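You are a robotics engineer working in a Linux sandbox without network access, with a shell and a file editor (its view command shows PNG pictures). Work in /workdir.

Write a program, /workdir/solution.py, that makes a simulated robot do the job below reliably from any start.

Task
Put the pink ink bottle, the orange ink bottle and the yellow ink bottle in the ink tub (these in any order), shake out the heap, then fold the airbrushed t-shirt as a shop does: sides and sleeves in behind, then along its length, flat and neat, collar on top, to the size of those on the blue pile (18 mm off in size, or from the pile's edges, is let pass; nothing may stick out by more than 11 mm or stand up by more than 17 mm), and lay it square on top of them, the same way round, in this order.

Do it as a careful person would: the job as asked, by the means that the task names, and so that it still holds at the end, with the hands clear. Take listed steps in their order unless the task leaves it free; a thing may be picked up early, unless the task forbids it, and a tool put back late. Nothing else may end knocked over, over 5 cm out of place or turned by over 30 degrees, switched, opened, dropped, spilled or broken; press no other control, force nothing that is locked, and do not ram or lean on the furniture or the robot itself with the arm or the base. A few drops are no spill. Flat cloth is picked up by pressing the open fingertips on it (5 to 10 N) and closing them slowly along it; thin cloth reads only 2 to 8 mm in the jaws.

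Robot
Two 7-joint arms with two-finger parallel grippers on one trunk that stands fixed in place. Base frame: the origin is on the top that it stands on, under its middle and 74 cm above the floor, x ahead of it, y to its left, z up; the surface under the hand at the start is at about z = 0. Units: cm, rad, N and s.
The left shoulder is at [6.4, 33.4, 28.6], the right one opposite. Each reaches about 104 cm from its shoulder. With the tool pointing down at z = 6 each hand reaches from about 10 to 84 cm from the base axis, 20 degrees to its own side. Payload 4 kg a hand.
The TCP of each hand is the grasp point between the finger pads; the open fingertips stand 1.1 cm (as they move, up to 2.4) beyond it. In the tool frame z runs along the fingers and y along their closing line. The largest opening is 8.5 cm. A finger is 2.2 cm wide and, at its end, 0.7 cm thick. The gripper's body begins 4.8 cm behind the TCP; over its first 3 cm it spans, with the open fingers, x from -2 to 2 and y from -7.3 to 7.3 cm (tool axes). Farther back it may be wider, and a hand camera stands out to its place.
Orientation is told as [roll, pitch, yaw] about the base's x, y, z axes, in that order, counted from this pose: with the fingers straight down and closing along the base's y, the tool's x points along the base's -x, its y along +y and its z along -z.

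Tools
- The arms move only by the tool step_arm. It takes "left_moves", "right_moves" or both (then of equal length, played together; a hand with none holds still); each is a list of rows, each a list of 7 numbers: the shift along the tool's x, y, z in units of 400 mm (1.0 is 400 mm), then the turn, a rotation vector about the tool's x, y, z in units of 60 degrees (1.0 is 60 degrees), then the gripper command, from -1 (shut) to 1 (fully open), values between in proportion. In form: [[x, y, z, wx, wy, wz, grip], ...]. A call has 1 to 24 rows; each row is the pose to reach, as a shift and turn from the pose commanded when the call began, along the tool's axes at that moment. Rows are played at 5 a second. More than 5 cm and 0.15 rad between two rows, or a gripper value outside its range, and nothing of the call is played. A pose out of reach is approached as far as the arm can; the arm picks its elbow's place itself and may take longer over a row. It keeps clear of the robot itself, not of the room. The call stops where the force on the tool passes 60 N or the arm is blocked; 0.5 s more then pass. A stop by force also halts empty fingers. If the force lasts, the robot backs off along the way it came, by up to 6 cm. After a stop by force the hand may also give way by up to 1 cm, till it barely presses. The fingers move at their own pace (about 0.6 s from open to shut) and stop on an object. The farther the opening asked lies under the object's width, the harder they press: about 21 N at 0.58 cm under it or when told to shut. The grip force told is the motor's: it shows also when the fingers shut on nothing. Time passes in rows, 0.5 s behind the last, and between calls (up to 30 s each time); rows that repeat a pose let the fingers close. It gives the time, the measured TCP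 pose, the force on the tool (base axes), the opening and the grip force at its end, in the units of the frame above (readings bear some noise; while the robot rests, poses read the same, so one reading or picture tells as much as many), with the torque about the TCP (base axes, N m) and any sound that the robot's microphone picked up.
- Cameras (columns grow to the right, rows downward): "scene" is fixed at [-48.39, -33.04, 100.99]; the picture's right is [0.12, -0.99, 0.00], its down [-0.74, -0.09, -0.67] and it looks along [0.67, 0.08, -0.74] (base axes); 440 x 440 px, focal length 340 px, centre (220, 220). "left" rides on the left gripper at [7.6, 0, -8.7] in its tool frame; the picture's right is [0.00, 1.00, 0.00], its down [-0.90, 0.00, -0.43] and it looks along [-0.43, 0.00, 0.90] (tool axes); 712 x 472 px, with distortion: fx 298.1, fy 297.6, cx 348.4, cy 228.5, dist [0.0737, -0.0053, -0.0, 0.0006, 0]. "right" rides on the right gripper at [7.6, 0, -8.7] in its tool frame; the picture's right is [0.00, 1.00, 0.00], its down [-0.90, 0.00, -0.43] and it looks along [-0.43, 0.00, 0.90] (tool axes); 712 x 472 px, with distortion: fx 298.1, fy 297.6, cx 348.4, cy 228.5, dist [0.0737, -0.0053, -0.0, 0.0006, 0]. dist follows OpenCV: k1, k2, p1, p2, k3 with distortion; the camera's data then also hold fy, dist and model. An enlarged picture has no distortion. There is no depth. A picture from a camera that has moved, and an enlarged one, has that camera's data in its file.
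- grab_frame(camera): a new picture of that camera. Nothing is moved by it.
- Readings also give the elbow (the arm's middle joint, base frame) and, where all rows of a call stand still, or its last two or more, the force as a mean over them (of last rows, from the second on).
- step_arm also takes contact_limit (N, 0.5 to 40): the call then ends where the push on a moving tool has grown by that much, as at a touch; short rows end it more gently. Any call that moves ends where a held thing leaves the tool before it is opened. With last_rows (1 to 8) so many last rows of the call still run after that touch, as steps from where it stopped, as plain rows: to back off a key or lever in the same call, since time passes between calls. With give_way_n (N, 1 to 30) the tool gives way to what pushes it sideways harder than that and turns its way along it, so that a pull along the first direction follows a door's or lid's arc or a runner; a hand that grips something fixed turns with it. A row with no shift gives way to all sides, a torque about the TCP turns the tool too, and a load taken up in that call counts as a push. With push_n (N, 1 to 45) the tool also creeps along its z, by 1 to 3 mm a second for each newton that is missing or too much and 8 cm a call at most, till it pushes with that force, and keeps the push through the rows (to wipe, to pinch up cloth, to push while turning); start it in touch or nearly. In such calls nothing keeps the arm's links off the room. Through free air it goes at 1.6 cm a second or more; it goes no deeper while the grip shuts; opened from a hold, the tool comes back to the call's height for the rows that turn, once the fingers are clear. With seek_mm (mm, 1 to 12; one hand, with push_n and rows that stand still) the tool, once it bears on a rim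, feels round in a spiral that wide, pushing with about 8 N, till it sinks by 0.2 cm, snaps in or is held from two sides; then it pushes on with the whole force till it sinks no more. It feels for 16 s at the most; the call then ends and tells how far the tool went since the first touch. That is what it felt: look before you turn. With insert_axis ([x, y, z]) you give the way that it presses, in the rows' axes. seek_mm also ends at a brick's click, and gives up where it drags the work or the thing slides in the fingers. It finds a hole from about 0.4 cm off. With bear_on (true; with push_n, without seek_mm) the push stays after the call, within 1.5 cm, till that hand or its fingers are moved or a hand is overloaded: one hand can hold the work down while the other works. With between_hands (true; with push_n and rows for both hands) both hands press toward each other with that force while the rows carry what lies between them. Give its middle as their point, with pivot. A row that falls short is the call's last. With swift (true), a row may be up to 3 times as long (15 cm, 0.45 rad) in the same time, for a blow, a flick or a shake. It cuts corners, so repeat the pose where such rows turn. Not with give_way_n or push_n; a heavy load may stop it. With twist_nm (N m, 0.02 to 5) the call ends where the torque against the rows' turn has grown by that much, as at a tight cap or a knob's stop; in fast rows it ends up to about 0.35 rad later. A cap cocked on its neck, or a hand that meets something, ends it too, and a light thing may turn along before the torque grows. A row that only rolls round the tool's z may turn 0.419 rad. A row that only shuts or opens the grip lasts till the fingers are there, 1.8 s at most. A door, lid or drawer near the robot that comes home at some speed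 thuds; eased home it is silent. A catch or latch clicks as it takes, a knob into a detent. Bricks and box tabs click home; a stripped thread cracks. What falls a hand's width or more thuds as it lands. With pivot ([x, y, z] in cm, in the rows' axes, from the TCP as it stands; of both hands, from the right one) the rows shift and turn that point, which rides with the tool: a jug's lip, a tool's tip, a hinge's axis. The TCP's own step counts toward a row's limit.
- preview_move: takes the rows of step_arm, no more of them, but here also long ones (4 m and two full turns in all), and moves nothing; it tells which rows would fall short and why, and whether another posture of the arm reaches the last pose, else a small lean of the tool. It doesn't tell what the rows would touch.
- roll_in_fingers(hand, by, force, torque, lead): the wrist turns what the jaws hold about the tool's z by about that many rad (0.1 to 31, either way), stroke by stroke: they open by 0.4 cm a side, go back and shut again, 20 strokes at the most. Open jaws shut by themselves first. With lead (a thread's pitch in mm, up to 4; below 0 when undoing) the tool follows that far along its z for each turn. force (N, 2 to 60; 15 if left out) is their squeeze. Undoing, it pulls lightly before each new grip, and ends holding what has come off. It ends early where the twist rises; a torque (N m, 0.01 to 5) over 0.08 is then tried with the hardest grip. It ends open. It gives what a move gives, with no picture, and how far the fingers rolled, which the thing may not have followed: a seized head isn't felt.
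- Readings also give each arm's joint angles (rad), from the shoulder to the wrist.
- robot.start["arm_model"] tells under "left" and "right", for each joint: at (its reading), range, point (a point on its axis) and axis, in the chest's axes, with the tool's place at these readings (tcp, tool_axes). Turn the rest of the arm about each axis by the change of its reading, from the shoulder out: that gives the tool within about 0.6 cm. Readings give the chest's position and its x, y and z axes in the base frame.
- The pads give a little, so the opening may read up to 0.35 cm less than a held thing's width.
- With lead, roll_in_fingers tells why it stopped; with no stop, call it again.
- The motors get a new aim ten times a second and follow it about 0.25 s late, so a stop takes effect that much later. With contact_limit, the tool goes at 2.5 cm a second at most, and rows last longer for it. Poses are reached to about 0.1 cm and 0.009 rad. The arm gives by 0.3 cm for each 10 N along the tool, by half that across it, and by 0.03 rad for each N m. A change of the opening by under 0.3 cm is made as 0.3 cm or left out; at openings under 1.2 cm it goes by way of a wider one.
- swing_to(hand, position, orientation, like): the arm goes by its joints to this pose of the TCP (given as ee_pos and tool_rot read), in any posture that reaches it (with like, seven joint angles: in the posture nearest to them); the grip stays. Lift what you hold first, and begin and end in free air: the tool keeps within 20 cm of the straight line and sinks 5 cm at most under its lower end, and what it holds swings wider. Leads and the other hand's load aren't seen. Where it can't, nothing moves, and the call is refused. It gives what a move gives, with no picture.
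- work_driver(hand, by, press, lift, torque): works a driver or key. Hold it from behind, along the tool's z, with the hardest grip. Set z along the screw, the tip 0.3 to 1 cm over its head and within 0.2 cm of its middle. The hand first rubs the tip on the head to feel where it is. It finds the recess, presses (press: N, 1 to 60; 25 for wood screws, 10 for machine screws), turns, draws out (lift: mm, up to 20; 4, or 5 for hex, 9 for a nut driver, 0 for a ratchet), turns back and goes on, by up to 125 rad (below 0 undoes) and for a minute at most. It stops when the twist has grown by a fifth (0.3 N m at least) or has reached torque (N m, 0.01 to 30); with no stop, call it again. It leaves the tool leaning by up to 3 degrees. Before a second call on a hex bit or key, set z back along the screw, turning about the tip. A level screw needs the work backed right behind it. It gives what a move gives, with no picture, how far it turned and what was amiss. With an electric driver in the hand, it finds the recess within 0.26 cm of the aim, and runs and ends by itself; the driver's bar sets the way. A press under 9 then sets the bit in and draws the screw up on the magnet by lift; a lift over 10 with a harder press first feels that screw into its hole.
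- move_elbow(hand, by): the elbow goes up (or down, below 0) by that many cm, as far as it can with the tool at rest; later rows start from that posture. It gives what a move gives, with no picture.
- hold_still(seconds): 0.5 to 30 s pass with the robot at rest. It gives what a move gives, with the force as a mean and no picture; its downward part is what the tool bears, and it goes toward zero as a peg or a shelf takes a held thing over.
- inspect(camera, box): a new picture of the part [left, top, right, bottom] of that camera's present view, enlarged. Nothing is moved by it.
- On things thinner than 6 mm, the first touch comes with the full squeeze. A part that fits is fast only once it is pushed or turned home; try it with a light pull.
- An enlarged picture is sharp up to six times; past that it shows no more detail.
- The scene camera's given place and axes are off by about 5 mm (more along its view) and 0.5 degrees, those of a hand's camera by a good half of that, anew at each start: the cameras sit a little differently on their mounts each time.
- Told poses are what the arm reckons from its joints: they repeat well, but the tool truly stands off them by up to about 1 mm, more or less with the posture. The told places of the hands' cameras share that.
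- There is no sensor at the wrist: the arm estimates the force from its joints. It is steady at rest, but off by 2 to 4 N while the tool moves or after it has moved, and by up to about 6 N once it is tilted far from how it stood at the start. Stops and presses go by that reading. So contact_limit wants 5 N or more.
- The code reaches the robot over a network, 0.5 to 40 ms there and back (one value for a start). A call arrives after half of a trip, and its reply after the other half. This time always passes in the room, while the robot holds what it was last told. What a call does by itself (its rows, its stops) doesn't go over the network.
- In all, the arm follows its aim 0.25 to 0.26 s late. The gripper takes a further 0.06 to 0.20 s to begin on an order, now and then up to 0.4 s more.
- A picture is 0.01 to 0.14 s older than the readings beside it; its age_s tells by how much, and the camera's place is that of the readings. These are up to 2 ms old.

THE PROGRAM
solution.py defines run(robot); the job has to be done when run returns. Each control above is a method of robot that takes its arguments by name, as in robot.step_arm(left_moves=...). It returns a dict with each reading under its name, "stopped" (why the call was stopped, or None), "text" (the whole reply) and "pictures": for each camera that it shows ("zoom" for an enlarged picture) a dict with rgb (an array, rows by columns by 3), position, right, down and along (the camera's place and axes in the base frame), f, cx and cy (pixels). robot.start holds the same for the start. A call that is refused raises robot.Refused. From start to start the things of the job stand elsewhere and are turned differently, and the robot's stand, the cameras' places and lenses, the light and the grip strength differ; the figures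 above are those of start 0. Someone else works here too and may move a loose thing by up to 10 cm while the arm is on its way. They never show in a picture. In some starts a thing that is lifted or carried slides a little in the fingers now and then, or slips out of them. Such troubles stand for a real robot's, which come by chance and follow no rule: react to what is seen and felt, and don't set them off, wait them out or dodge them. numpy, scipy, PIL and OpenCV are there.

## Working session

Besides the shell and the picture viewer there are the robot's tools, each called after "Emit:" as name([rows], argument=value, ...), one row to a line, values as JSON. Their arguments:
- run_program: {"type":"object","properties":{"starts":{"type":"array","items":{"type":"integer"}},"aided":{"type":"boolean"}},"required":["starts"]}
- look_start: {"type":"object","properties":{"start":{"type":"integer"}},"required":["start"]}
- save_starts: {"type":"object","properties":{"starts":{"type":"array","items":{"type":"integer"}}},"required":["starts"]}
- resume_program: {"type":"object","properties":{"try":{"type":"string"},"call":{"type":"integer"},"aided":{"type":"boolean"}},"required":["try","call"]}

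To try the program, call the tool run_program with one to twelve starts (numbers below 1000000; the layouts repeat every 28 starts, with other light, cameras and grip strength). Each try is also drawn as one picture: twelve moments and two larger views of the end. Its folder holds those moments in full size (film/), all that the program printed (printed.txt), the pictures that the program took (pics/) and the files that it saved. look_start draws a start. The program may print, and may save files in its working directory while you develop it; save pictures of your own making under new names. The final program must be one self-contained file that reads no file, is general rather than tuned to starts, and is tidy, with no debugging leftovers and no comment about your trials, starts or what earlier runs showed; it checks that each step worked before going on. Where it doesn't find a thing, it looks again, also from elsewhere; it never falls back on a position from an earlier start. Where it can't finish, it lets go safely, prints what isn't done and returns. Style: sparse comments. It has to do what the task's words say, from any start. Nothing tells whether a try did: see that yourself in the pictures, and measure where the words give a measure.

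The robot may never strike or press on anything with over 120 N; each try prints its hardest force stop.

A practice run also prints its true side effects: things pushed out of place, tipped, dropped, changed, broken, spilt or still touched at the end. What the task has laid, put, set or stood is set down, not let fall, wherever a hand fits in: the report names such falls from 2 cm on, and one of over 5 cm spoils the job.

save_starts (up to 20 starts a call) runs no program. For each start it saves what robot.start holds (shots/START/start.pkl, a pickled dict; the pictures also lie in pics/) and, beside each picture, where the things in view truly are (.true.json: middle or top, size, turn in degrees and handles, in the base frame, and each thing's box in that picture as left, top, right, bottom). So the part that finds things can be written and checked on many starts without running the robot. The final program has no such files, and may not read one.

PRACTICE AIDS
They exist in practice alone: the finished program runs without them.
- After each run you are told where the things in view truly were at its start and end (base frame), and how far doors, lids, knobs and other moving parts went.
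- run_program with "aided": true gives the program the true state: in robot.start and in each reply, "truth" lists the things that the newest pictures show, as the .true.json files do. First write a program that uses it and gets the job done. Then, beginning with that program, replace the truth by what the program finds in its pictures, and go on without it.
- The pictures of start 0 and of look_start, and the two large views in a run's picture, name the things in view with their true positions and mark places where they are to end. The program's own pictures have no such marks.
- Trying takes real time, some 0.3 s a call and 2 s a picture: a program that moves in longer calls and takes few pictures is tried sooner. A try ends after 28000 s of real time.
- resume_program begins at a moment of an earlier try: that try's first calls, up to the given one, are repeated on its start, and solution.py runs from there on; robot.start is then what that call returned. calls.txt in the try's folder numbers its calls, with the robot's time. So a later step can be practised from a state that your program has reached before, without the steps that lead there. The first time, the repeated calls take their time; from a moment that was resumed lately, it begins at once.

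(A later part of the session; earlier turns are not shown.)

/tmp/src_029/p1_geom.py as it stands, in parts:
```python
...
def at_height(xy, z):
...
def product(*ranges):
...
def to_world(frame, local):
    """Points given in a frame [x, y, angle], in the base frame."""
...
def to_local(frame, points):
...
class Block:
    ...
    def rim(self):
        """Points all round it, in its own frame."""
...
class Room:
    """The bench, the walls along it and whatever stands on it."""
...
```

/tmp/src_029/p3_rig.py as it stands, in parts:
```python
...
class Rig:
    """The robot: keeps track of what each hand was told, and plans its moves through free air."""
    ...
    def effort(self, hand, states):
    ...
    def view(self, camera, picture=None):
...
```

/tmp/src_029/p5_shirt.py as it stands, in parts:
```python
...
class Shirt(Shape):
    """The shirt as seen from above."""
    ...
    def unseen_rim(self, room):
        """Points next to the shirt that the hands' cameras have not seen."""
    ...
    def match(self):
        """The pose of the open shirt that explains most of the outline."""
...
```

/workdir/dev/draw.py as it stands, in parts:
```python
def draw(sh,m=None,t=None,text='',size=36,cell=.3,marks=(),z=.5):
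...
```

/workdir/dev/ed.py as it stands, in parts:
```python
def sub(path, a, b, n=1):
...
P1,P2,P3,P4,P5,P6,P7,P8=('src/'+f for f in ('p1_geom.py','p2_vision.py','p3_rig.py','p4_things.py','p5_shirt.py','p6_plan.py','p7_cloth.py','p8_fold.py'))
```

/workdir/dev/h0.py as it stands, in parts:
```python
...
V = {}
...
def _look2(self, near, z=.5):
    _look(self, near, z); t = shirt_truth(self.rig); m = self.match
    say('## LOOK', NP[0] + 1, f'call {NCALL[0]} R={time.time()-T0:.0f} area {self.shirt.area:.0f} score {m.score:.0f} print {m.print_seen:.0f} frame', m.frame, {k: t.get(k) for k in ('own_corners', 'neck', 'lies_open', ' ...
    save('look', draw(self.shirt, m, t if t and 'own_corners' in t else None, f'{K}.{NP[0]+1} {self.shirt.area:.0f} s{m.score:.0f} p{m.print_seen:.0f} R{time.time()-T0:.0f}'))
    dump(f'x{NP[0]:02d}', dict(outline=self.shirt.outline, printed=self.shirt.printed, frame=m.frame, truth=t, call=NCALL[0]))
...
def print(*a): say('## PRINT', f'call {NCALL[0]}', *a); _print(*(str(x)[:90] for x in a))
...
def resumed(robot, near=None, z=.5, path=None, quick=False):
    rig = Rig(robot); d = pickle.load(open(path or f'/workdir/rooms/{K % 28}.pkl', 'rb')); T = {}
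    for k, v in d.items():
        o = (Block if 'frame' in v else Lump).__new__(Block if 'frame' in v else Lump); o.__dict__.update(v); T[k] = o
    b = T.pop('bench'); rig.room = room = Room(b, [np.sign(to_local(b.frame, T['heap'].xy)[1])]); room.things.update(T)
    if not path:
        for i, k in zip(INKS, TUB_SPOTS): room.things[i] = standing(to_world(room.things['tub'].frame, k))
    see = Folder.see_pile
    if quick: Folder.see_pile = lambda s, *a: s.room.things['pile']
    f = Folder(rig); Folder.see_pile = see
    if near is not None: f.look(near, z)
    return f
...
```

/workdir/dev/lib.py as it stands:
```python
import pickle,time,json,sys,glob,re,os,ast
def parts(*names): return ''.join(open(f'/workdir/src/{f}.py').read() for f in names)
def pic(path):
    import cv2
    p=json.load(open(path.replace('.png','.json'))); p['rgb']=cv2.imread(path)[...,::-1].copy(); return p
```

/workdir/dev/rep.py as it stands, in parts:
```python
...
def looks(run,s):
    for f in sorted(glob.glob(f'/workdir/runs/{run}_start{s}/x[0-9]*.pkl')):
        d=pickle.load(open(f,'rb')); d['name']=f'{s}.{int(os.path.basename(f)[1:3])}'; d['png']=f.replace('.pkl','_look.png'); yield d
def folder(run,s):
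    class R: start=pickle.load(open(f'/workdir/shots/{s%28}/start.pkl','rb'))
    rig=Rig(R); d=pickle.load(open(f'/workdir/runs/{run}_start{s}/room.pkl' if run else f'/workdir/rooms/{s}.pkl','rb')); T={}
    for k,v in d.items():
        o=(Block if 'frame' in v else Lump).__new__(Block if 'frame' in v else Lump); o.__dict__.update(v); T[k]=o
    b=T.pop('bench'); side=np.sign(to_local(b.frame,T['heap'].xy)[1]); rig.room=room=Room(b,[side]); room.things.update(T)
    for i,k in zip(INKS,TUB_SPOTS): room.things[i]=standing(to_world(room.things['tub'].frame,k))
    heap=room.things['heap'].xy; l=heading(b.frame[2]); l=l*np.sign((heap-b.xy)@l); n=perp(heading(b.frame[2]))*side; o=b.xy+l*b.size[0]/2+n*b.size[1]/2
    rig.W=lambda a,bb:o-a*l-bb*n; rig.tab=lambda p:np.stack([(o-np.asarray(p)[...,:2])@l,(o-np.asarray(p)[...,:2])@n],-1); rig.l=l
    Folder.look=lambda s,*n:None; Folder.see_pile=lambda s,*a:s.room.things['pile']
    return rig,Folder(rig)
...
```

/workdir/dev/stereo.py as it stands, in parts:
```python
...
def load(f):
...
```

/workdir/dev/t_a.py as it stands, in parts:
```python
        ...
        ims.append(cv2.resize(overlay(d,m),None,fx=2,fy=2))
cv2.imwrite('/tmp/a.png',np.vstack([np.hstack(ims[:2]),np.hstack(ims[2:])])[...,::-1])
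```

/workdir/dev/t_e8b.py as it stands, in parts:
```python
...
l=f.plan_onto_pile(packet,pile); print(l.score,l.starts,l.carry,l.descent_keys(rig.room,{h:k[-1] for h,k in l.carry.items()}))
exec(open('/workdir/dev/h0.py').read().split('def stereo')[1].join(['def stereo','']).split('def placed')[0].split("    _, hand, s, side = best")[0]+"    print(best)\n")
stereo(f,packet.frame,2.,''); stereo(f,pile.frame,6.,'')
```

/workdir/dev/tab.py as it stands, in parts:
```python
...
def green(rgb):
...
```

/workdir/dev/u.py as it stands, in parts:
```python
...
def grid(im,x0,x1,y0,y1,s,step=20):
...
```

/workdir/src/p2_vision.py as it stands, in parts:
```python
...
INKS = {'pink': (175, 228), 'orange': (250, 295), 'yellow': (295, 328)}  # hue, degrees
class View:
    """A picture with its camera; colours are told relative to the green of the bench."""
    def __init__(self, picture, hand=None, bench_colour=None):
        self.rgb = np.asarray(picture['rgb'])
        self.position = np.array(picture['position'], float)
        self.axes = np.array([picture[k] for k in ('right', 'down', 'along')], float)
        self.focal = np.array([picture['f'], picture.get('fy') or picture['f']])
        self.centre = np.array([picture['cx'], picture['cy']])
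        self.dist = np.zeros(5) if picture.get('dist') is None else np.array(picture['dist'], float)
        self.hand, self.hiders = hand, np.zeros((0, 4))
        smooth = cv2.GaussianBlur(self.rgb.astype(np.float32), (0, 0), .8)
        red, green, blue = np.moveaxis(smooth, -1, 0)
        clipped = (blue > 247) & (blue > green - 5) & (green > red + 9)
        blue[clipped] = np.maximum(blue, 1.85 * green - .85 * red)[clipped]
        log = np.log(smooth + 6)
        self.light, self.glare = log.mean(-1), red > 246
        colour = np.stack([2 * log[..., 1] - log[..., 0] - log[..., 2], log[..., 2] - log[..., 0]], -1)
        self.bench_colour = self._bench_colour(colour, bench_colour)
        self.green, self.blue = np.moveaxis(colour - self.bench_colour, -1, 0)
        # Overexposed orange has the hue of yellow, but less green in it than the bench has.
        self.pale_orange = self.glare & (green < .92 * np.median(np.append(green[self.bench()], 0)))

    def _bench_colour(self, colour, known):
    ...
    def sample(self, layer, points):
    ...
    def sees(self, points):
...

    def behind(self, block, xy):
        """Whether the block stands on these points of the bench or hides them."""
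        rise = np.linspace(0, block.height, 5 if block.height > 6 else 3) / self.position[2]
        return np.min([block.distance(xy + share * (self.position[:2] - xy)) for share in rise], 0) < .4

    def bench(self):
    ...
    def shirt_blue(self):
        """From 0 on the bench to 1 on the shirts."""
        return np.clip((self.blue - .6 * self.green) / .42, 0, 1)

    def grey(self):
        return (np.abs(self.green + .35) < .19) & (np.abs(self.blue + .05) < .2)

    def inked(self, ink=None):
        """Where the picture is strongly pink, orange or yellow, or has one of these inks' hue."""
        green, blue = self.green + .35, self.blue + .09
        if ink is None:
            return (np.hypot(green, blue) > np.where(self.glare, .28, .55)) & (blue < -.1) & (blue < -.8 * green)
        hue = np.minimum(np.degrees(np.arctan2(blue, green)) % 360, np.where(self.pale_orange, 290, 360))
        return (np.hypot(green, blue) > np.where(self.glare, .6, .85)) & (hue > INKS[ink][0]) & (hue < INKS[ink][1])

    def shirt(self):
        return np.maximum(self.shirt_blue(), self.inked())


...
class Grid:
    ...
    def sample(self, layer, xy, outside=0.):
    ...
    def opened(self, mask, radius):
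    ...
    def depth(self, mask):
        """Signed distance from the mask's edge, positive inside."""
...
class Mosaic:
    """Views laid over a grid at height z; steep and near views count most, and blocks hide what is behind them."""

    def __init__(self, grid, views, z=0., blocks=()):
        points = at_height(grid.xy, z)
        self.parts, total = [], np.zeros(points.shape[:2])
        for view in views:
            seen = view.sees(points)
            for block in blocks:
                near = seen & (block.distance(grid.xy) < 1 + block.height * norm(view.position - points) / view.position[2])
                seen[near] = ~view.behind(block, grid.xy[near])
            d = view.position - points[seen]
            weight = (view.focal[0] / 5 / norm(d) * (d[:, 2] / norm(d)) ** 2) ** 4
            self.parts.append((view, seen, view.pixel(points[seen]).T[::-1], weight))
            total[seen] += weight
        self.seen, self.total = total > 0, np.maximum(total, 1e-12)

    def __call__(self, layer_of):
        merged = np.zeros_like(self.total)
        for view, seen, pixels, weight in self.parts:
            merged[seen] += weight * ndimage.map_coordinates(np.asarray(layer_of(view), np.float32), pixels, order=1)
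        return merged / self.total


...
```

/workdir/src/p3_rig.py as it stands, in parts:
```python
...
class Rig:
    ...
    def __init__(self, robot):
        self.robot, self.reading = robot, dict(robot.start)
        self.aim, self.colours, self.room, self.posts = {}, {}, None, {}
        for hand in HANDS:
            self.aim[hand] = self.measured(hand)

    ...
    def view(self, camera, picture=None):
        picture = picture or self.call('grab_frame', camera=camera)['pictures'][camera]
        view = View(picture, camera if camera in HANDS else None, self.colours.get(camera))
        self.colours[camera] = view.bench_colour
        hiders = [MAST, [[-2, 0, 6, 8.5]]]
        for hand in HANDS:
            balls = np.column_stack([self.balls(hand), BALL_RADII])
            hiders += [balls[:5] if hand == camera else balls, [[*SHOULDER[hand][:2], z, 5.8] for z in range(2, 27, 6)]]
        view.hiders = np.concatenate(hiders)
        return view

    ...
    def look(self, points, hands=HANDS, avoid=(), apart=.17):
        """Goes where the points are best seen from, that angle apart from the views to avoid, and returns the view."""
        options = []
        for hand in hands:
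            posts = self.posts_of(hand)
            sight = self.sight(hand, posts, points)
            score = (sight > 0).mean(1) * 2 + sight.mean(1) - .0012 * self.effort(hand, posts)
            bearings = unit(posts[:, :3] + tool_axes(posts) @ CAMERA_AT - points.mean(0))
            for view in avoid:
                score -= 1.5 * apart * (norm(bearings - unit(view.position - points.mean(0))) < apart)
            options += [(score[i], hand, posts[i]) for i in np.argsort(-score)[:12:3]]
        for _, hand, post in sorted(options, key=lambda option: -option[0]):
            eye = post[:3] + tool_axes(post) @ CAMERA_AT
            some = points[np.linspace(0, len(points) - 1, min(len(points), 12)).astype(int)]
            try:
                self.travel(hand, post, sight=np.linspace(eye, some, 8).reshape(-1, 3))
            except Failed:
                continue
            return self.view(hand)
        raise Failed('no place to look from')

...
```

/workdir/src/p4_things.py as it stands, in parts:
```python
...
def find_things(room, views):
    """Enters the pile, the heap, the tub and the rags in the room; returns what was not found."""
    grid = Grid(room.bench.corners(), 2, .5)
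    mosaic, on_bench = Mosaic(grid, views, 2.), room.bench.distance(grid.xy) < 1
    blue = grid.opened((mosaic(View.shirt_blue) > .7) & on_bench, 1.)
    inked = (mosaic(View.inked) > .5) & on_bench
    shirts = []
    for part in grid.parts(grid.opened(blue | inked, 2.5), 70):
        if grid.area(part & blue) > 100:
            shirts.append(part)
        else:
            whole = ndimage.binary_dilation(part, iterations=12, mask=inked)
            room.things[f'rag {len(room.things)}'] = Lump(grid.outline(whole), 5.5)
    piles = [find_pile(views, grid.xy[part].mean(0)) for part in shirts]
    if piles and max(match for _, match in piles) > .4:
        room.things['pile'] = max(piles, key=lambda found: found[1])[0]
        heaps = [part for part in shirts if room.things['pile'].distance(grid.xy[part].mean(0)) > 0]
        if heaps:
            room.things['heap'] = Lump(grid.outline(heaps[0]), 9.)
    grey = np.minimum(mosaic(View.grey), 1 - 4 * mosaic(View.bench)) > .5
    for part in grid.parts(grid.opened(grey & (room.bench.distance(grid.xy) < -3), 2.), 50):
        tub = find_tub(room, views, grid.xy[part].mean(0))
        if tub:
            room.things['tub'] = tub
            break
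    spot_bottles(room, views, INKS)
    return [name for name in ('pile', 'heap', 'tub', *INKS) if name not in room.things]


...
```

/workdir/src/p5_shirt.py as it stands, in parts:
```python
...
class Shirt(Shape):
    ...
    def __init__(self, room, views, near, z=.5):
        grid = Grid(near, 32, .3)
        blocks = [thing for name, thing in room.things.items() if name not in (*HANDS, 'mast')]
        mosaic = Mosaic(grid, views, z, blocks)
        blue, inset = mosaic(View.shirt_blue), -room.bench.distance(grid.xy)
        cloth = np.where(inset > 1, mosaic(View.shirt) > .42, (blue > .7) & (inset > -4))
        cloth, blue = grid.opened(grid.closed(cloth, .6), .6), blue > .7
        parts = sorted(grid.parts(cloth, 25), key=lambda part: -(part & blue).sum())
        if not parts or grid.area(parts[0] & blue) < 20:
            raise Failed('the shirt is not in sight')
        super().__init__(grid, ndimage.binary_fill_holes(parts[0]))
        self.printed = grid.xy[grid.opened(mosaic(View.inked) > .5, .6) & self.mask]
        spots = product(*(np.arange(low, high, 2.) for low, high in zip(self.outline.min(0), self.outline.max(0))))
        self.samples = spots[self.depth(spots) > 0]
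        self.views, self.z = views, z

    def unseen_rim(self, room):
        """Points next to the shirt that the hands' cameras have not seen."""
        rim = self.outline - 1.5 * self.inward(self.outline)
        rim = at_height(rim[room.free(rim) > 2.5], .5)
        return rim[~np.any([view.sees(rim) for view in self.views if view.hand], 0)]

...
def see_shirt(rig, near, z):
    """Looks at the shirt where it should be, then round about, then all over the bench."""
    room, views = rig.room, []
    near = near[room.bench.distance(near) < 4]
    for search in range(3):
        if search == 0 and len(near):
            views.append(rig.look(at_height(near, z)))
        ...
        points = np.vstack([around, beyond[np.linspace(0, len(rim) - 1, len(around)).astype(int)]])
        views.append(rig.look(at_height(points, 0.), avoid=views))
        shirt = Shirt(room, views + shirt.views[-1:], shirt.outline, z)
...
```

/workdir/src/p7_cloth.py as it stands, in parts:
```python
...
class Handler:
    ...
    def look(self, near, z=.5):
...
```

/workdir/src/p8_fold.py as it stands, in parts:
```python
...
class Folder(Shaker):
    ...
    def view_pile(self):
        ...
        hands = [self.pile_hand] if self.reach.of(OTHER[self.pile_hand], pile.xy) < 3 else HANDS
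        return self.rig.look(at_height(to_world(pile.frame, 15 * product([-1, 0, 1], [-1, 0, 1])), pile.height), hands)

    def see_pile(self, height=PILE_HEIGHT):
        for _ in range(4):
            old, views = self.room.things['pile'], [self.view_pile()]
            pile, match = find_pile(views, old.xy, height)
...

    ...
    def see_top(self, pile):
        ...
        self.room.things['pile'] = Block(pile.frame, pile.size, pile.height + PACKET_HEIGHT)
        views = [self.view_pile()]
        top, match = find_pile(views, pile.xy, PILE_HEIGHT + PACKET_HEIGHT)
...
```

```bash
cd /workdir/dev; cat ed.py; cat > /tmp/e1.py <<'E'
exec(open('/workdir/dev/ed.py').read())
sub(P2, """        # Overexposed orange has the hue of yellow, but less green in it than the bench has.
        self.pale_orange = self.glare & (green < .92 * np.median(np.append(green[self.bench()], 0)))
""", """        exposure = np.median(np.append(green[self.bench()], 0))
        # Overexposed, the shirt and a glint on the bench both turn white, and orange takes the hue of yellow.
        self.dazzled, self.clipped, self.washed = exposure > 195, green > 247, (red > 222) & (green > 247) & (blue > 236)
        self.pale_orange = self.glare & (green < .92 * exposure)
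""")
sub(P2, """        clipped = (blue > 247) & (blue > green - 5) & (green > red + 9)
        blue[clipped] = np.maximum(blue, 1.85 * green - .85 * red)[clipped]
""", """        bluer = (blue > 247) & (blue > green - 5) & (green > red + 9)
        blue[bluer] = np.maximum(blue, 1.85 * green - .85 * red)[bluer]
""")
sub(P2, "return np.clip((self.blue - .6 * self.green) / .42, 0, 1)", "return np.clip((self.blue - .6 * self.green) / .42, 0, 1) * ~self.washed")
sub(P2, "(np.abs(self.blue + .05) < .2)", "(np.abs(self.blue + .05) < .2) & ~self.clipped")
sub(P2, "return np.maximum(self.shirt_blue(), self.inked())", "return np.maximum(self.shirt_blue(), self.inked() | self.washed & self.dazzled)")
sub(P2, """    def behind(self, block, xy):""", """    def shows(self, points):
        return self.sees(points) & (self.sample(self.washed, points) < .5)

    def behind(self, block, xy):""")
sub(P2, """** 2) ** 4
""", """** 2) ** 4
            weight *= np.where(view.sample(view.washed, points[seen]) > .5, 1e-5, 1)
""")
sub(P2, "steep and near views count most, and blocks hide what is behind them.", "steep, near and unwashed views count most, and blocks hide what is behind them.")
sub(P2, "np.maximum(total, 1e-12)", "np.maximum(total, 1e-30)")
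sub(P4, """    blue = grid.opened((mosaic(View.shirt_blue) > .7) & on_bench, 1.)
    inked = (mosaic(View.inked) > .5) & on_bench
""", """    inked = (mosaic(View.inked) > .5) & on_bench
    blue = grid.opened((mosaic(View.shirt) > .7) & on_bench & ~inked, 1.)
""")
sub(P5, """        cloth = np.where(inset > 1, mosaic(View.shirt) > .42, (blue > .7) & (inset > -4))
""", """        cloth = mosaic(View.shirt) > .42
        if any(view.dazzled for view in views):
            white = Mosaic(grid, [view for view in views if view.hand], z, blocks)(lambda view: view.washed) > .5
            cloth |= white & (grid.depth(cloth) > -1.5)
        cloth = np.where(inset > 1, cloth, (blue > .7) & (inset > -4))
""")
sub(P5, "np.any([view.sees(rim) for view", "np.any([view.shows(rim) for view")
E
python /tmp/e1.py; cat draw.py; python - <<'E'
import re
L=open('/workdir/runs/029_start52/calls.txt').read().splitlines(); print('\n'.join(l[:150] for l in L[225:242]))
E
ls /workdir/runs/029_start52/pics/*.png | xargs -n1 basename | tr '\n' ' '
```

```text
def sub(path, a, b, n=1):
    path='/workdir/'+path; s=open(path).read(); assert s.count(a)>=1, (path,a); s=s.replace(a,b) if n==0 else s.replace(a,b,n); open(path,'w').write(s)
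def between(path, a, b, new):
    path='/workdir/'+path; s=open(path).read(); i=s.index(a); j=s.index(b,i) if b else len(s); open(path,'w').write(s[:i]+new+s[j:])
P1,P2,P3,P4,P5,P6,P7,P8=('src/'+f for f in ('p1_geom.py','p2_vision.py','p3_rig.py','p4_things.py','p5_shirt.py','p6_plan.py','p7_cloth.py','p8_fold.py'))
def draw(sh,m=None,t=None,text='',size=36,cell=.3,marks=(),z=.5):
    c=(sh.outline.max(0)+sh.outline.min(0))/2; g=Grid([c],size,cell)
    M=Mosaic(g,sh.views,z); t=t[0] if isinstance(t,list) and t else t
    im=np.stack([M(lambda w:w.rgb[...,k]) for k in range(3)],-1).astype(np.uint8).copy()
    def dot(p,col,r=0):
        i=((np.array(p[:2])-g.origin)/g.cell).round().astype(int); cv2.circle(im,(int(i[1]),int(i[0])),r,col,-1)
    for p in sh.outline: dot(p,(255,0,0))
    if m is not None:
        for p,f in zip(to_world(m.frame,PATTERN.outline),m.fits): dot(p,(0,255,0) if f>.5 else (255,255,255),int(f>.5))
    if t:
        for k,p in enumerate(t['own_corners']+[t['neck']]): dot(p,[(0,0,0),(0,0,0),(255,255,0),(255,255,0),(255,0,255)][k],2)
    for p in marks: dot(p,(255,0,0),3)
    im=im[::-1,::-1].copy(); cv2.putText(im,text,(2,12),0,.42,(255,255,0),1); return im
226 469.2 s step_arm
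227 470.3 s step_arm
228 471.3 s step_arm
229 472.3 s step_arm
230 473.4 s step_arm
231 477.5 s step_arm
232 481.1 s step_arm
233 485.4 s step_arm
234 487.7 s step_arm
235 491.3 s step_arm
236 494.8 s step_arm
237 494.8 s grab_frame
238 494.9 s grab_frame
239 516.9 s step_arm
240 517.9 s step_arm
241 520.0 s step_arm
242 520.0 s grab_frame
000_left.png 000_right.png 000_scene.png 003_left.png 004_right.png 007_right.png 016_left.png 021_left.png 030_left.png 033_right.png 039_left.png 048_left.png 055_left.png 057_left.png 065_left.png 071_left.png 074_left.png 081_left.png 089_left.png 095_left.png 101_left.png 107_left.png 108_scene.png 110_left.png 137_left.png 138_scene.png 145_left.png 173_left.png 174_scene.png 185_right.png 207_left.png 208_scene.png 213_right.png 218_left.png 240_right.png 241_scene.png 256_right.png 275_right.png 276_scene.png 280_right.png 298_right.png 299_scene.png 303_right.png 314_right.png 315_scene.png 319_right.png 328_right.png 329_scene.png 331_right.png 333_right.png 334_scene.png 337_left.png 365_right.png 366_scene.png 375_right.png 392_right.png 393_scene.png 395_right.png 400_left.png 418_right.png 419_scene.png 423_left.png 440_right.png 441_scene.png 443_right.png 445_left.png 451_right.png 452_scene.png 454_right.png 462_right.png 481_right.png 482_scene.png 485_left.png 502_right.png 503_scene.png 506_right.png 521_right.png 522_scene.png 524_left.png 542_left.png 543_scene.png 545_right.png 551_left.png 573_right.png 574_scene.png 578_left.png 586_left.png 587_scene.png 590_left.png 606_left.png 607_scene.png 612_right.png 632_right.png 633_scene.png 638_left.png 648_left.png 649_scene.png 
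```

```bash
cd /workdir/dev; cat > /tmp/e2.py <<'E'
exec(open('/workdir/dev/ed.py').read())
sub(P8, """        return self.rig.look(at_height(to_world(pile.frame, 15 * product([-1, 0, 1], [-1, 0, 1])), pile.height), hands)
""", """        points = at_height(to_world(pile.frame, 15 * product([-1, 0, 1], [-1, 0, 1])), pile.height)
        views = [self.rig.look(points, hands)]
        if views[0].dazzled and not views[0].shows(np.delete(points, 4, 0)).all():
            views.append(self.rig.look(points, hands, views, .3))
        return views
""")
sub(P8, "old, views = self.room.things['pile'], [self.view_pile()]", "old, views = self.room.things['pile'], self.view_pile()")
sub(P8, "views = [self.view_pile()]", "views = self.view_pile()")
E
python /tmp/e2.py; cat > t_c.py <<'E'
from rep import *
exec(open('draw.py').read())
import json
def pic(f):
    d=json.load(open(f.replace('.png','.json'))); d['rgb']=cv2.imread(f)[...,::-1].copy(); return d
run,s=sys.argv[1],int(sys.argv[2])
D=f'/workdir/runs/{run}_start{s}'
d=pickle.load(open(f'{D}/room.pkl','rb')); T={}
for k,v in d.items():
    o=(Block if 'frame' in v else Lump).__new__(Block if 'frame' in v else Lump); o.__dict__.update(v); T[k]=o
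b=T.pop('bench'); room=Room(b,[np.sign(to_local(b.frame,T['heap'].xy)[1])]); T.pop('heap'); room.things.update({k:v for k,v in T.items() if k not in INKS})
fs=sorted(glob.glob(D+'/pics/*.png')); col={}; V={}
for f in fs:
    cam=f.split('_')[-1][:-4]; v=View(pic(f),cam if cam!='scene' else None,col.get(cam)); col[cam]=v.bench_colour; V[f]=v
sc=[i for i,f in enumerate(fs) if 'scene' in f][1:]; ims=[]
for i,L in zip(sc,looks(run,s)):
    v=V[fs[i-1]]
    if not v.dazzled: continue
    t=L['truth']; near=np.array(t['own_corners'])[:,:2]
    sh=Shirt(room,[v,V[fs[i]]],near,.5); m=sh.match()
    print(L['name'],fs[i-1][-13:],round(sh.area),round(m.score),round(m.print_seen),t['lies_open'],len(sh.unseen_rim(room)))
    ims.append(cv2.resize(draw(sh,m,t,L['name']),None,fx=1.5,fy=1.5))
while len(ims)%4: ims.append(0*ims[0])
cv2.imwrite('/tmp/a.png',np.vstack([np.hstack(ims[i:i+4]) for i in range(0,len(ims),4)])[...,::-1])
E
python t_c.py 029 52
```

```text
52.6 240_right.png 1325 64 77 0.72 0
52.7 275_right.png 1644 107 39 0.88 0
52.8 298_right.png 1631 123 78 0.87 0
52.9 314_right.png 1398 103 0 0.75 0
52.10 328_right.png 1009 48 0 0.54 25
52.12 333_right.png 972 54 0 0.54 7
52.13 365_right.png 718 48 0 0.39 0
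52.14 392_right.png 1048 77 0 0.55 16
52.15 418_right.png 1686 116 0 0.9 0
52.16 440_right.png 1777 50 11 0.83 112
52.17 451_right.png 1527 88 84 0.83 106
52.18 481_right.png 1445 96 90 0.78 0
52.19 502_right.png 1669 133 14 0.9 0
52.20 521_right.png 1687 125 62 0.9 0
52.22 573_right.png 649 42 37 0.35 0Traceback (most recent call last):
  File "/workdir/dev/t_c.py", line 20, in <module>
    sh=Shirt(room,[v,V[fs[i]]],near,.5); m=sh.match()
  File "<string>", line 1360, in __init__
rep.Failed: the shirt is not in sight
```

View /tmp/a.png

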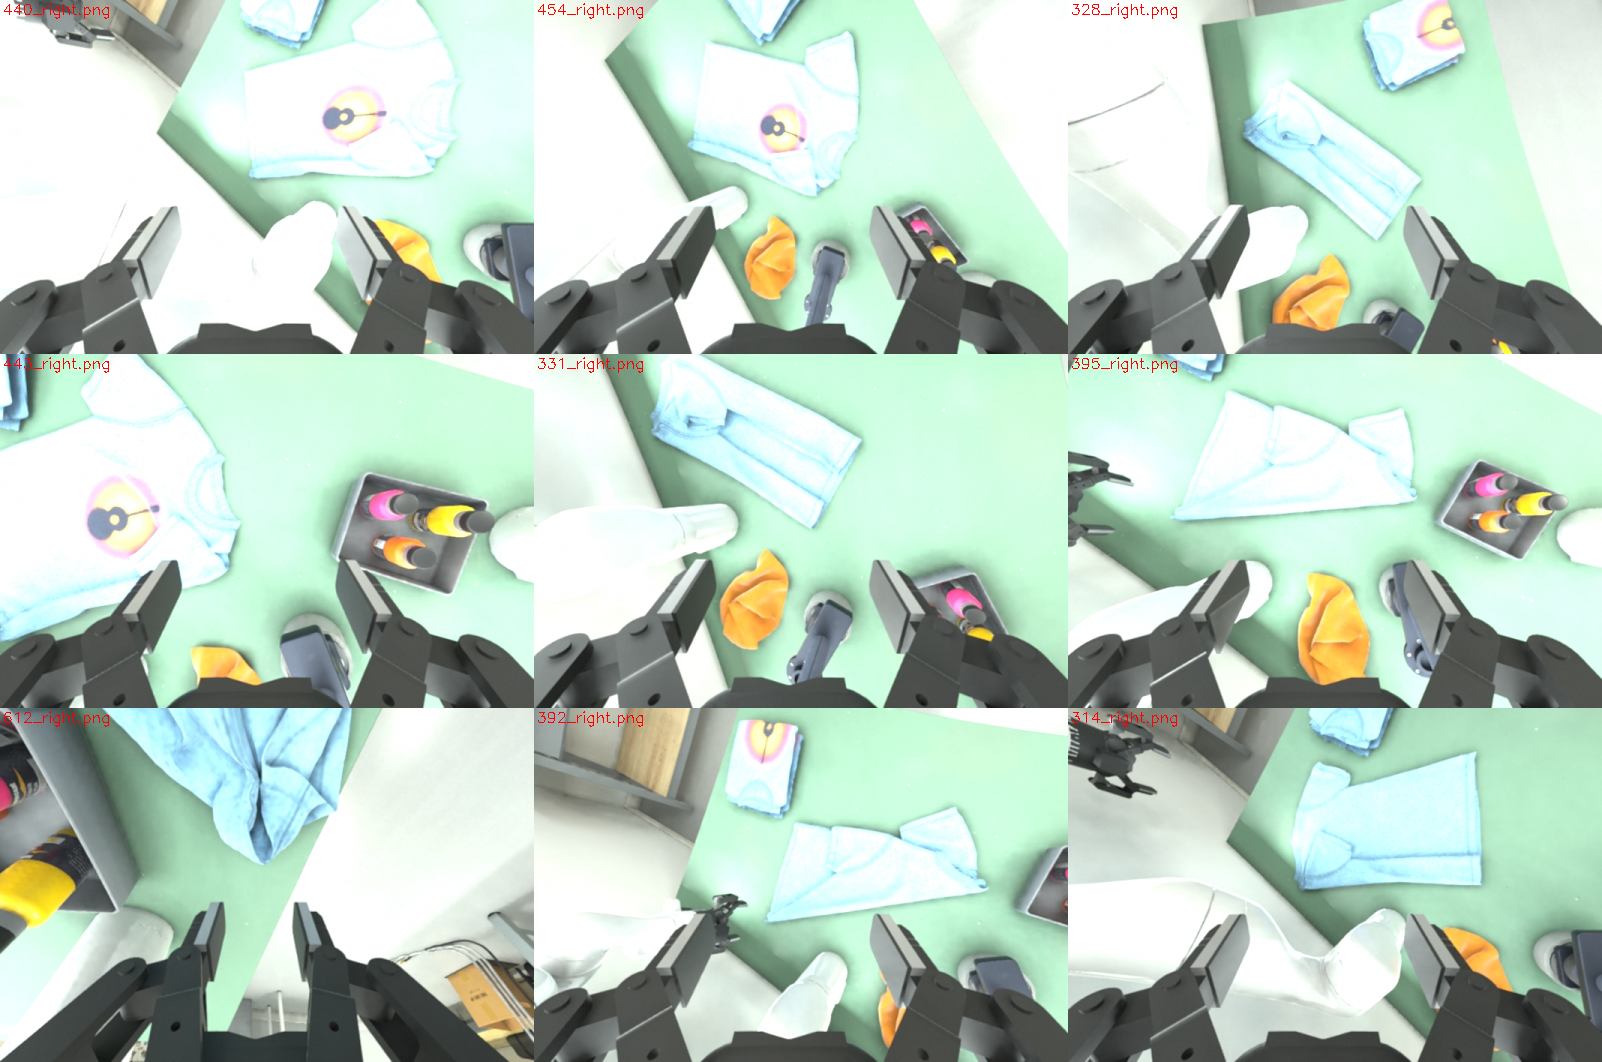

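```bash
cd /workdir/dev; sed -i 's/^    sh=Shirt(room,\[v,V\[fs\[i\]\]\],near,.5); m=sh.match()/    try: sh=Shirt(room,[v,V[fs[i]]],near,.5); m=sh.match()\n    except Failed: continue/' t_c.py; python t_c.py 029 52 | tail -2
```

```text
52.20 521_right.png 1687 125 62 0.9 0
52.22 573_right.png 649 42 37 0.35 0
```

View /tmp/a.png

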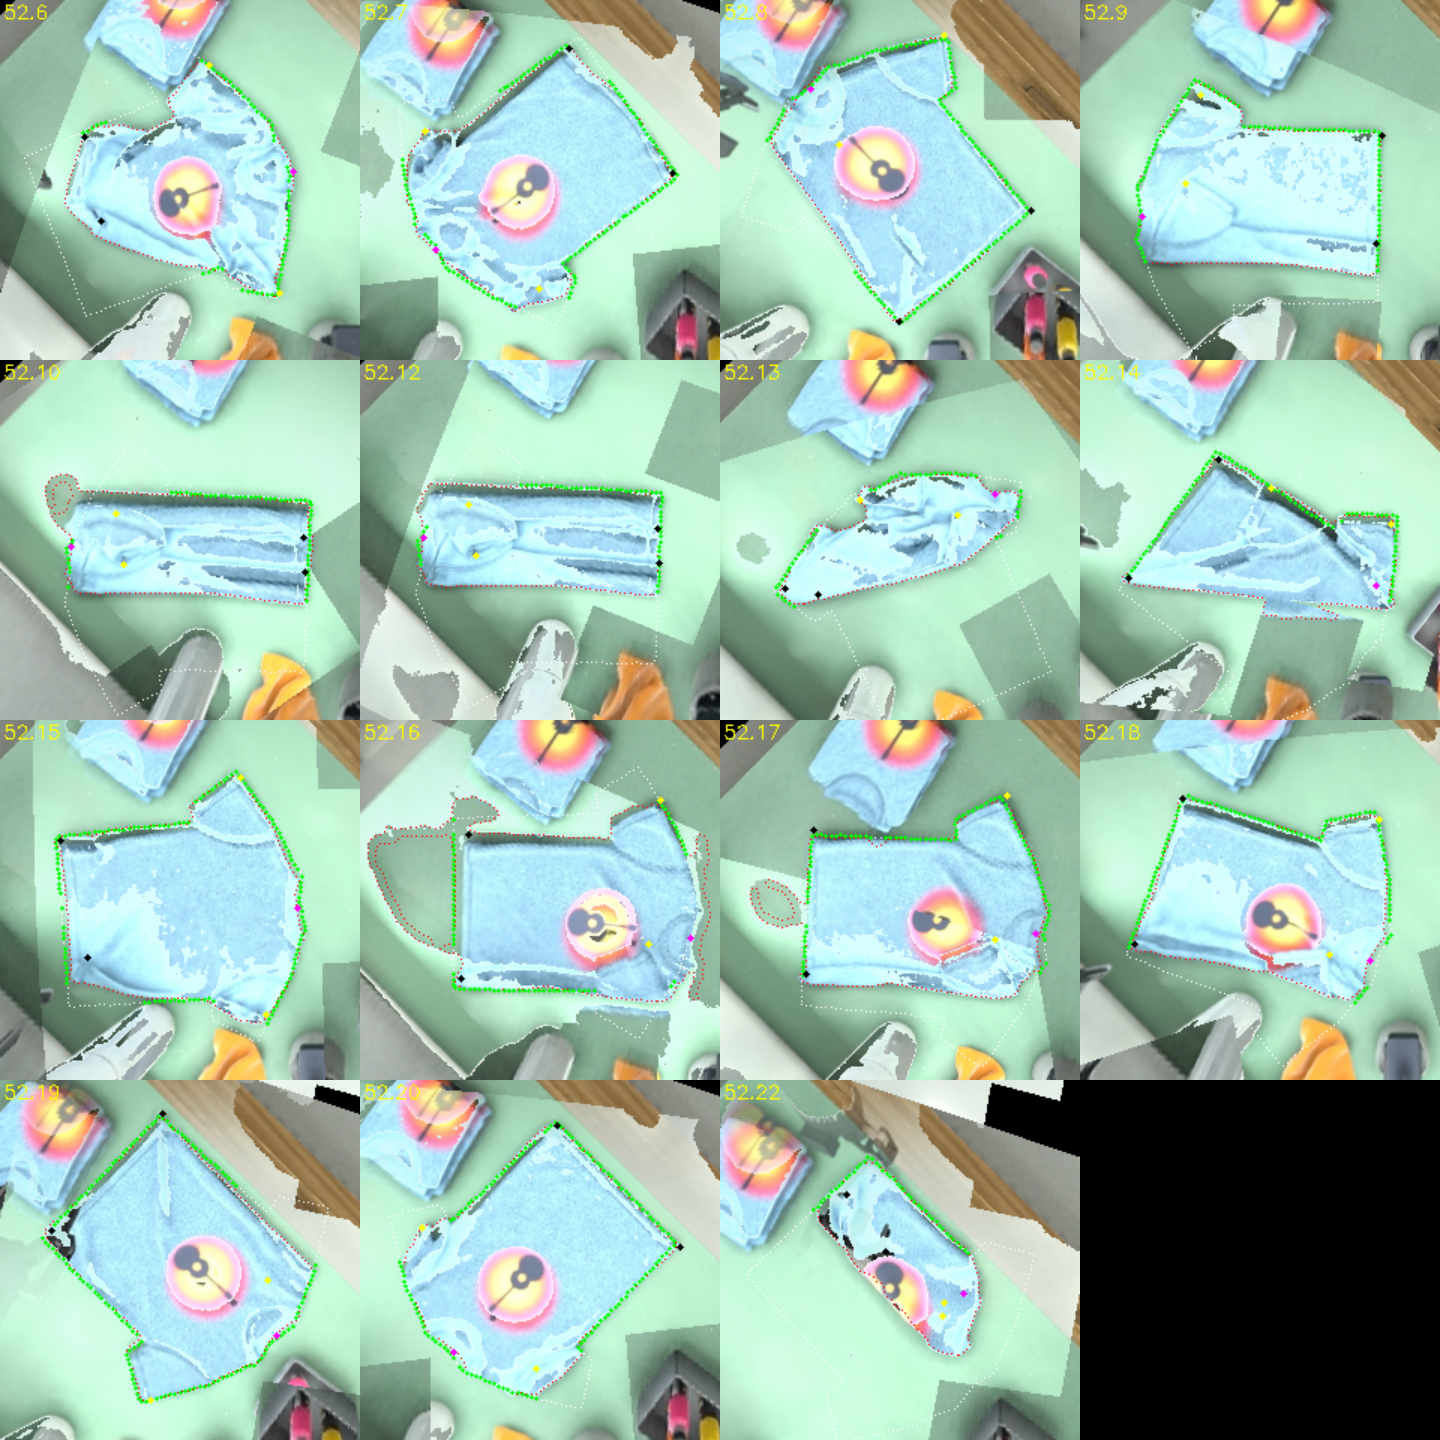

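```bash
cd /workdir/dev; cat > /tmp/e2.py <<'E'
exec(open('/workdir/dev/ed.py').read())
sub(P2, """        self.dazzled, self.clipped, self.washed = exposure > 195, green > 247, (red > 222) & (green > 247) & (blue > 236)
        self.pale_orange = self.glare & (green < .92 * exposure)
""", """        self.dazzled, self.clipped = exposure > 195, green > 247
        self.washed = self.clipped & (red > 205) & (blue > 236) & self.dazzled
        self.pale_ink = self.glare & (red - np.minimum(green, blue) > 30) & self.dazzled
        self.pale_orange = self.glare & (green < .92 * exposure)
""")
sub(P2, "self.inked() | self.washed & self.dazzled)", "self.inked() | self.washed)")
sub(P2, "& (blue < -.1) & (blue < -.8 * green)", "& (blue < -.1) & (blue < -.8 * green) | self.pale_ink")
sub(P5, """        if any(view.dazzled for view in views):
            white = Mosaic(grid, [view for view in views if view.hand], z, blocks)(lambda view: view.washed) > .5
            cloth |= white & (grid.depth(cloth) > -1.5)
""", """        if any(view.dazzled for view in views):
            cloth |= Mosaic(grid, [view for view in views if view.hand], z, blocks)(View.shirt) > .42
""")
sub(P5, """        return rim[~np.any([view.shows(rim) for view in self.views if view.hand], 0)]
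""", """        return rim[sum(view.shows(rim) / (1 + view.dazzled) for view in self.views if view.hand) < 1]
""")
sub(P5, "that the hands' cameras have not seen.", "that the hands' cameras have not seen; a dazzled one has to see them twice.")
sub(P5, "avoid=views))", "avoid=views, apart=.37 if views[-1].dazzled else .17))")
sub(P3, "self.aim, self.colours, self.room, self.posts = {}, {}, None, {}", "self.aim, self.colours, self.dazzled, self.room, self.posts = {}, {}, {}, None, {}")
sub(P3, "self.colours[camera] = view.bench_colour", "self.colours[camera], self.dazzled[camera] = view.bench_colour, view.dazzled")
sub(P3, "sight.mean(1) - .0012 * self.effort(hand, posts)", "sight.mean(1) - .0012 * self.effort(hand, posts) - .3 * self.dazzled[hand]")
sub('dev/h0.py', "    rig = Rig(robot); d = pickle", "    rig = Rig(robot); rig.dazzled = dict(left=False, right=False); d = pickle")
sub('dev/rep.py', "rig=Rig(R); d=", "rig=Rig(R); rig.dazzled=dict(left=False,right=False); d=")
E
python /tmp/e2.py; python t_c.py 029 52; grep -n "Rig(" *.py | cut -c1-120
```

```text
52.6 240_right.png 1345 64 115 0.72 147
52.7 275_right.png 2181 39 112 0.88 196
52.8 298_right.png 1640 122 125 0.87 137
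52.9 314_right.png 1405 101 0 0.75 157
52.10 328_right.png 1054 43 0 0.54 151
52.12 333_right.png 980 54 0 0.54 135
52.13 365_right.png 718 47 0 0.39 120
52.14 392_right.png 1057 78 0 0.55 152
52.15 418_right.png 1693 119 0 0.9 144
52.16 440_right.png 2858 -74 52 0.83 173
52.17 451_right.png 1601 74 109 0.83 176
52.18 481_right.png 1450 97 131 0.78 154
52.19 502_right.png 1687 137 102 0.9 102
52.20 521_right.png 1694 123 125 0.9 125
52.22 573_right.png 660 39 54 0.35 76
e15.py:13:    rig = Rig(robot); look_round(rig); note('room', rig); tidy_bottles(rig); _print('bottles done')
e3.py:130:    rig = Rig(robot); upd(rig)
e4.py:8:    rig = Rig(robot); data = []
e5.py:42:    rig = Rig(robot)
e6.py:5:    rig = Rig(robot)
h0.py:60:    rig = Rig(robot); rig.dazzled = dict(left=False, right=False); d = pickle.load(open(path or f'/workdir/room
h0_old.py:45:    rig = Rig(robot); d = pickle.load(open(f'/workdir/rooms/{K % 28}.pkl', 'rb')); T = {}
rep.py:16:    rig=Rig(R); rig.dazzled=dict(left=False,right=False); d=pickle.load(open(f'/workdir/runs/{run}_start{s}/ro
t_cl.py:9:    rig=Rig(R); Vs=survey_views(f'runs/005_start{s}'); rig.room=room=Room(*find_bench(Vs)); find_things(room,V
t_plan.py:7:    rig=Rig(R)
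```

View /tmp/a.png

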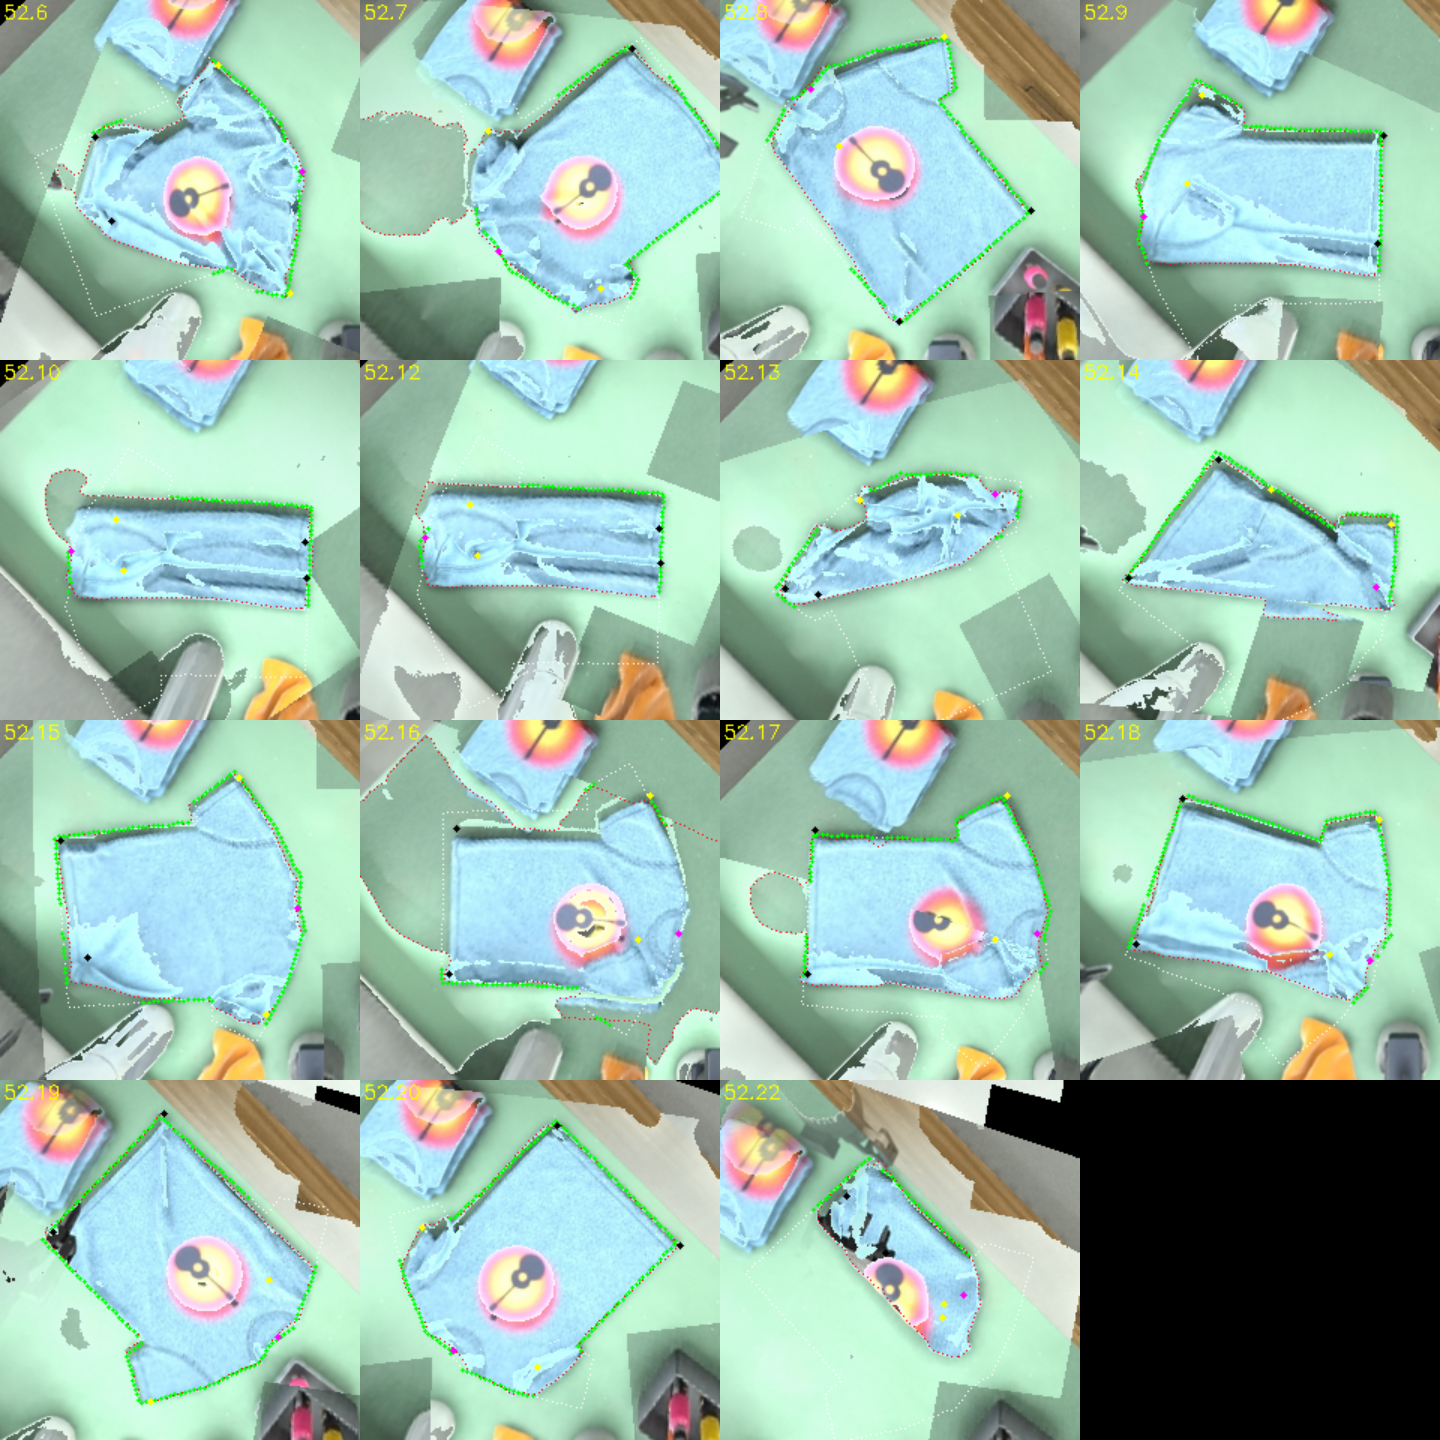

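```bash
cd /workdir/dev; cat > /tmp/e2.py <<'E'
exec(open('/workdir/dev/ed.py').read())
sub(P2, """        self.dazzled, self.clipped = exposure > 195, green > 247
        self.washed = self.clipped & (red > 205) & (blue > 236) & self.dazzled
""", """        self.dazzled = exposure > 195
        self.clipped, self.full_blue = self.dazzled & (green > 247), blue > 248
        self.washed = self.clipped & self.full_blue & (red > 205)
""")
sub(P2, "return np.clip((self.blue - .6 * self.green) / .42, 0, 1) * ~self.washed", "return np.where(self.clipped, self.full_blue & ~self.washed, np.clip((self.blue - .6 * self.green) / .42, 0, 1))")
E
python /tmp/e2.py; cat > t_d.py <<'E'
exec(open('t_c.py').read().split("sc=[i")[0])
F={f.split('/')[-1][:3]:f for f in fs}; L={l['name']:l for l in looks(run,s)}; ims=[]
for name,vs in (('52.7',['275','276']),('52.7',['275','280','276']),('52.10',['328','329']),('52.10',['328','331','329']),('52.16',['440','441']),('52.16',['440','454','441']),('52.17',['451','452']),('52.17',['451','454','452'])):
    t=L[name]['truth']; sh=Shirt(room,[V[F[k]] for k in vs],np.array(t['own_corners'])[:,:2],.5); m=sh.match()
    print(name,vs,round(sh.area),round(m.score),round(m.print_seen),len(sh.unseen_rim(room)))
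    ims.append(cv2.resize(draw(sh,m,t,name),None,fx=1.5,fy=1.5))
cv2.imwrite('/tmp/a.png',np.vstack([np.hstack(ims[i:i+4]) for i in range(0,len(ims),4)])[...,::-1])
E
python t_d.py 029 52
```

```text
52.7 ['275', '276'] 1636 106 112 130
52.7 ['275', '280', '276'] 1635 107 112 97
52.10 ['328', '329'] 1007 46 0 142
52.10 ['328', '331', '329'] 989 52 0 32
52.16 ['440', '441'] 2116 -3 63 224
52.16 ['440', '454', '441'] 1731 59 58 69
52.17 ['451', '452'] 1534 90 109 180
52.17 ['451', '454', '452'] 1659 74 85 137
```

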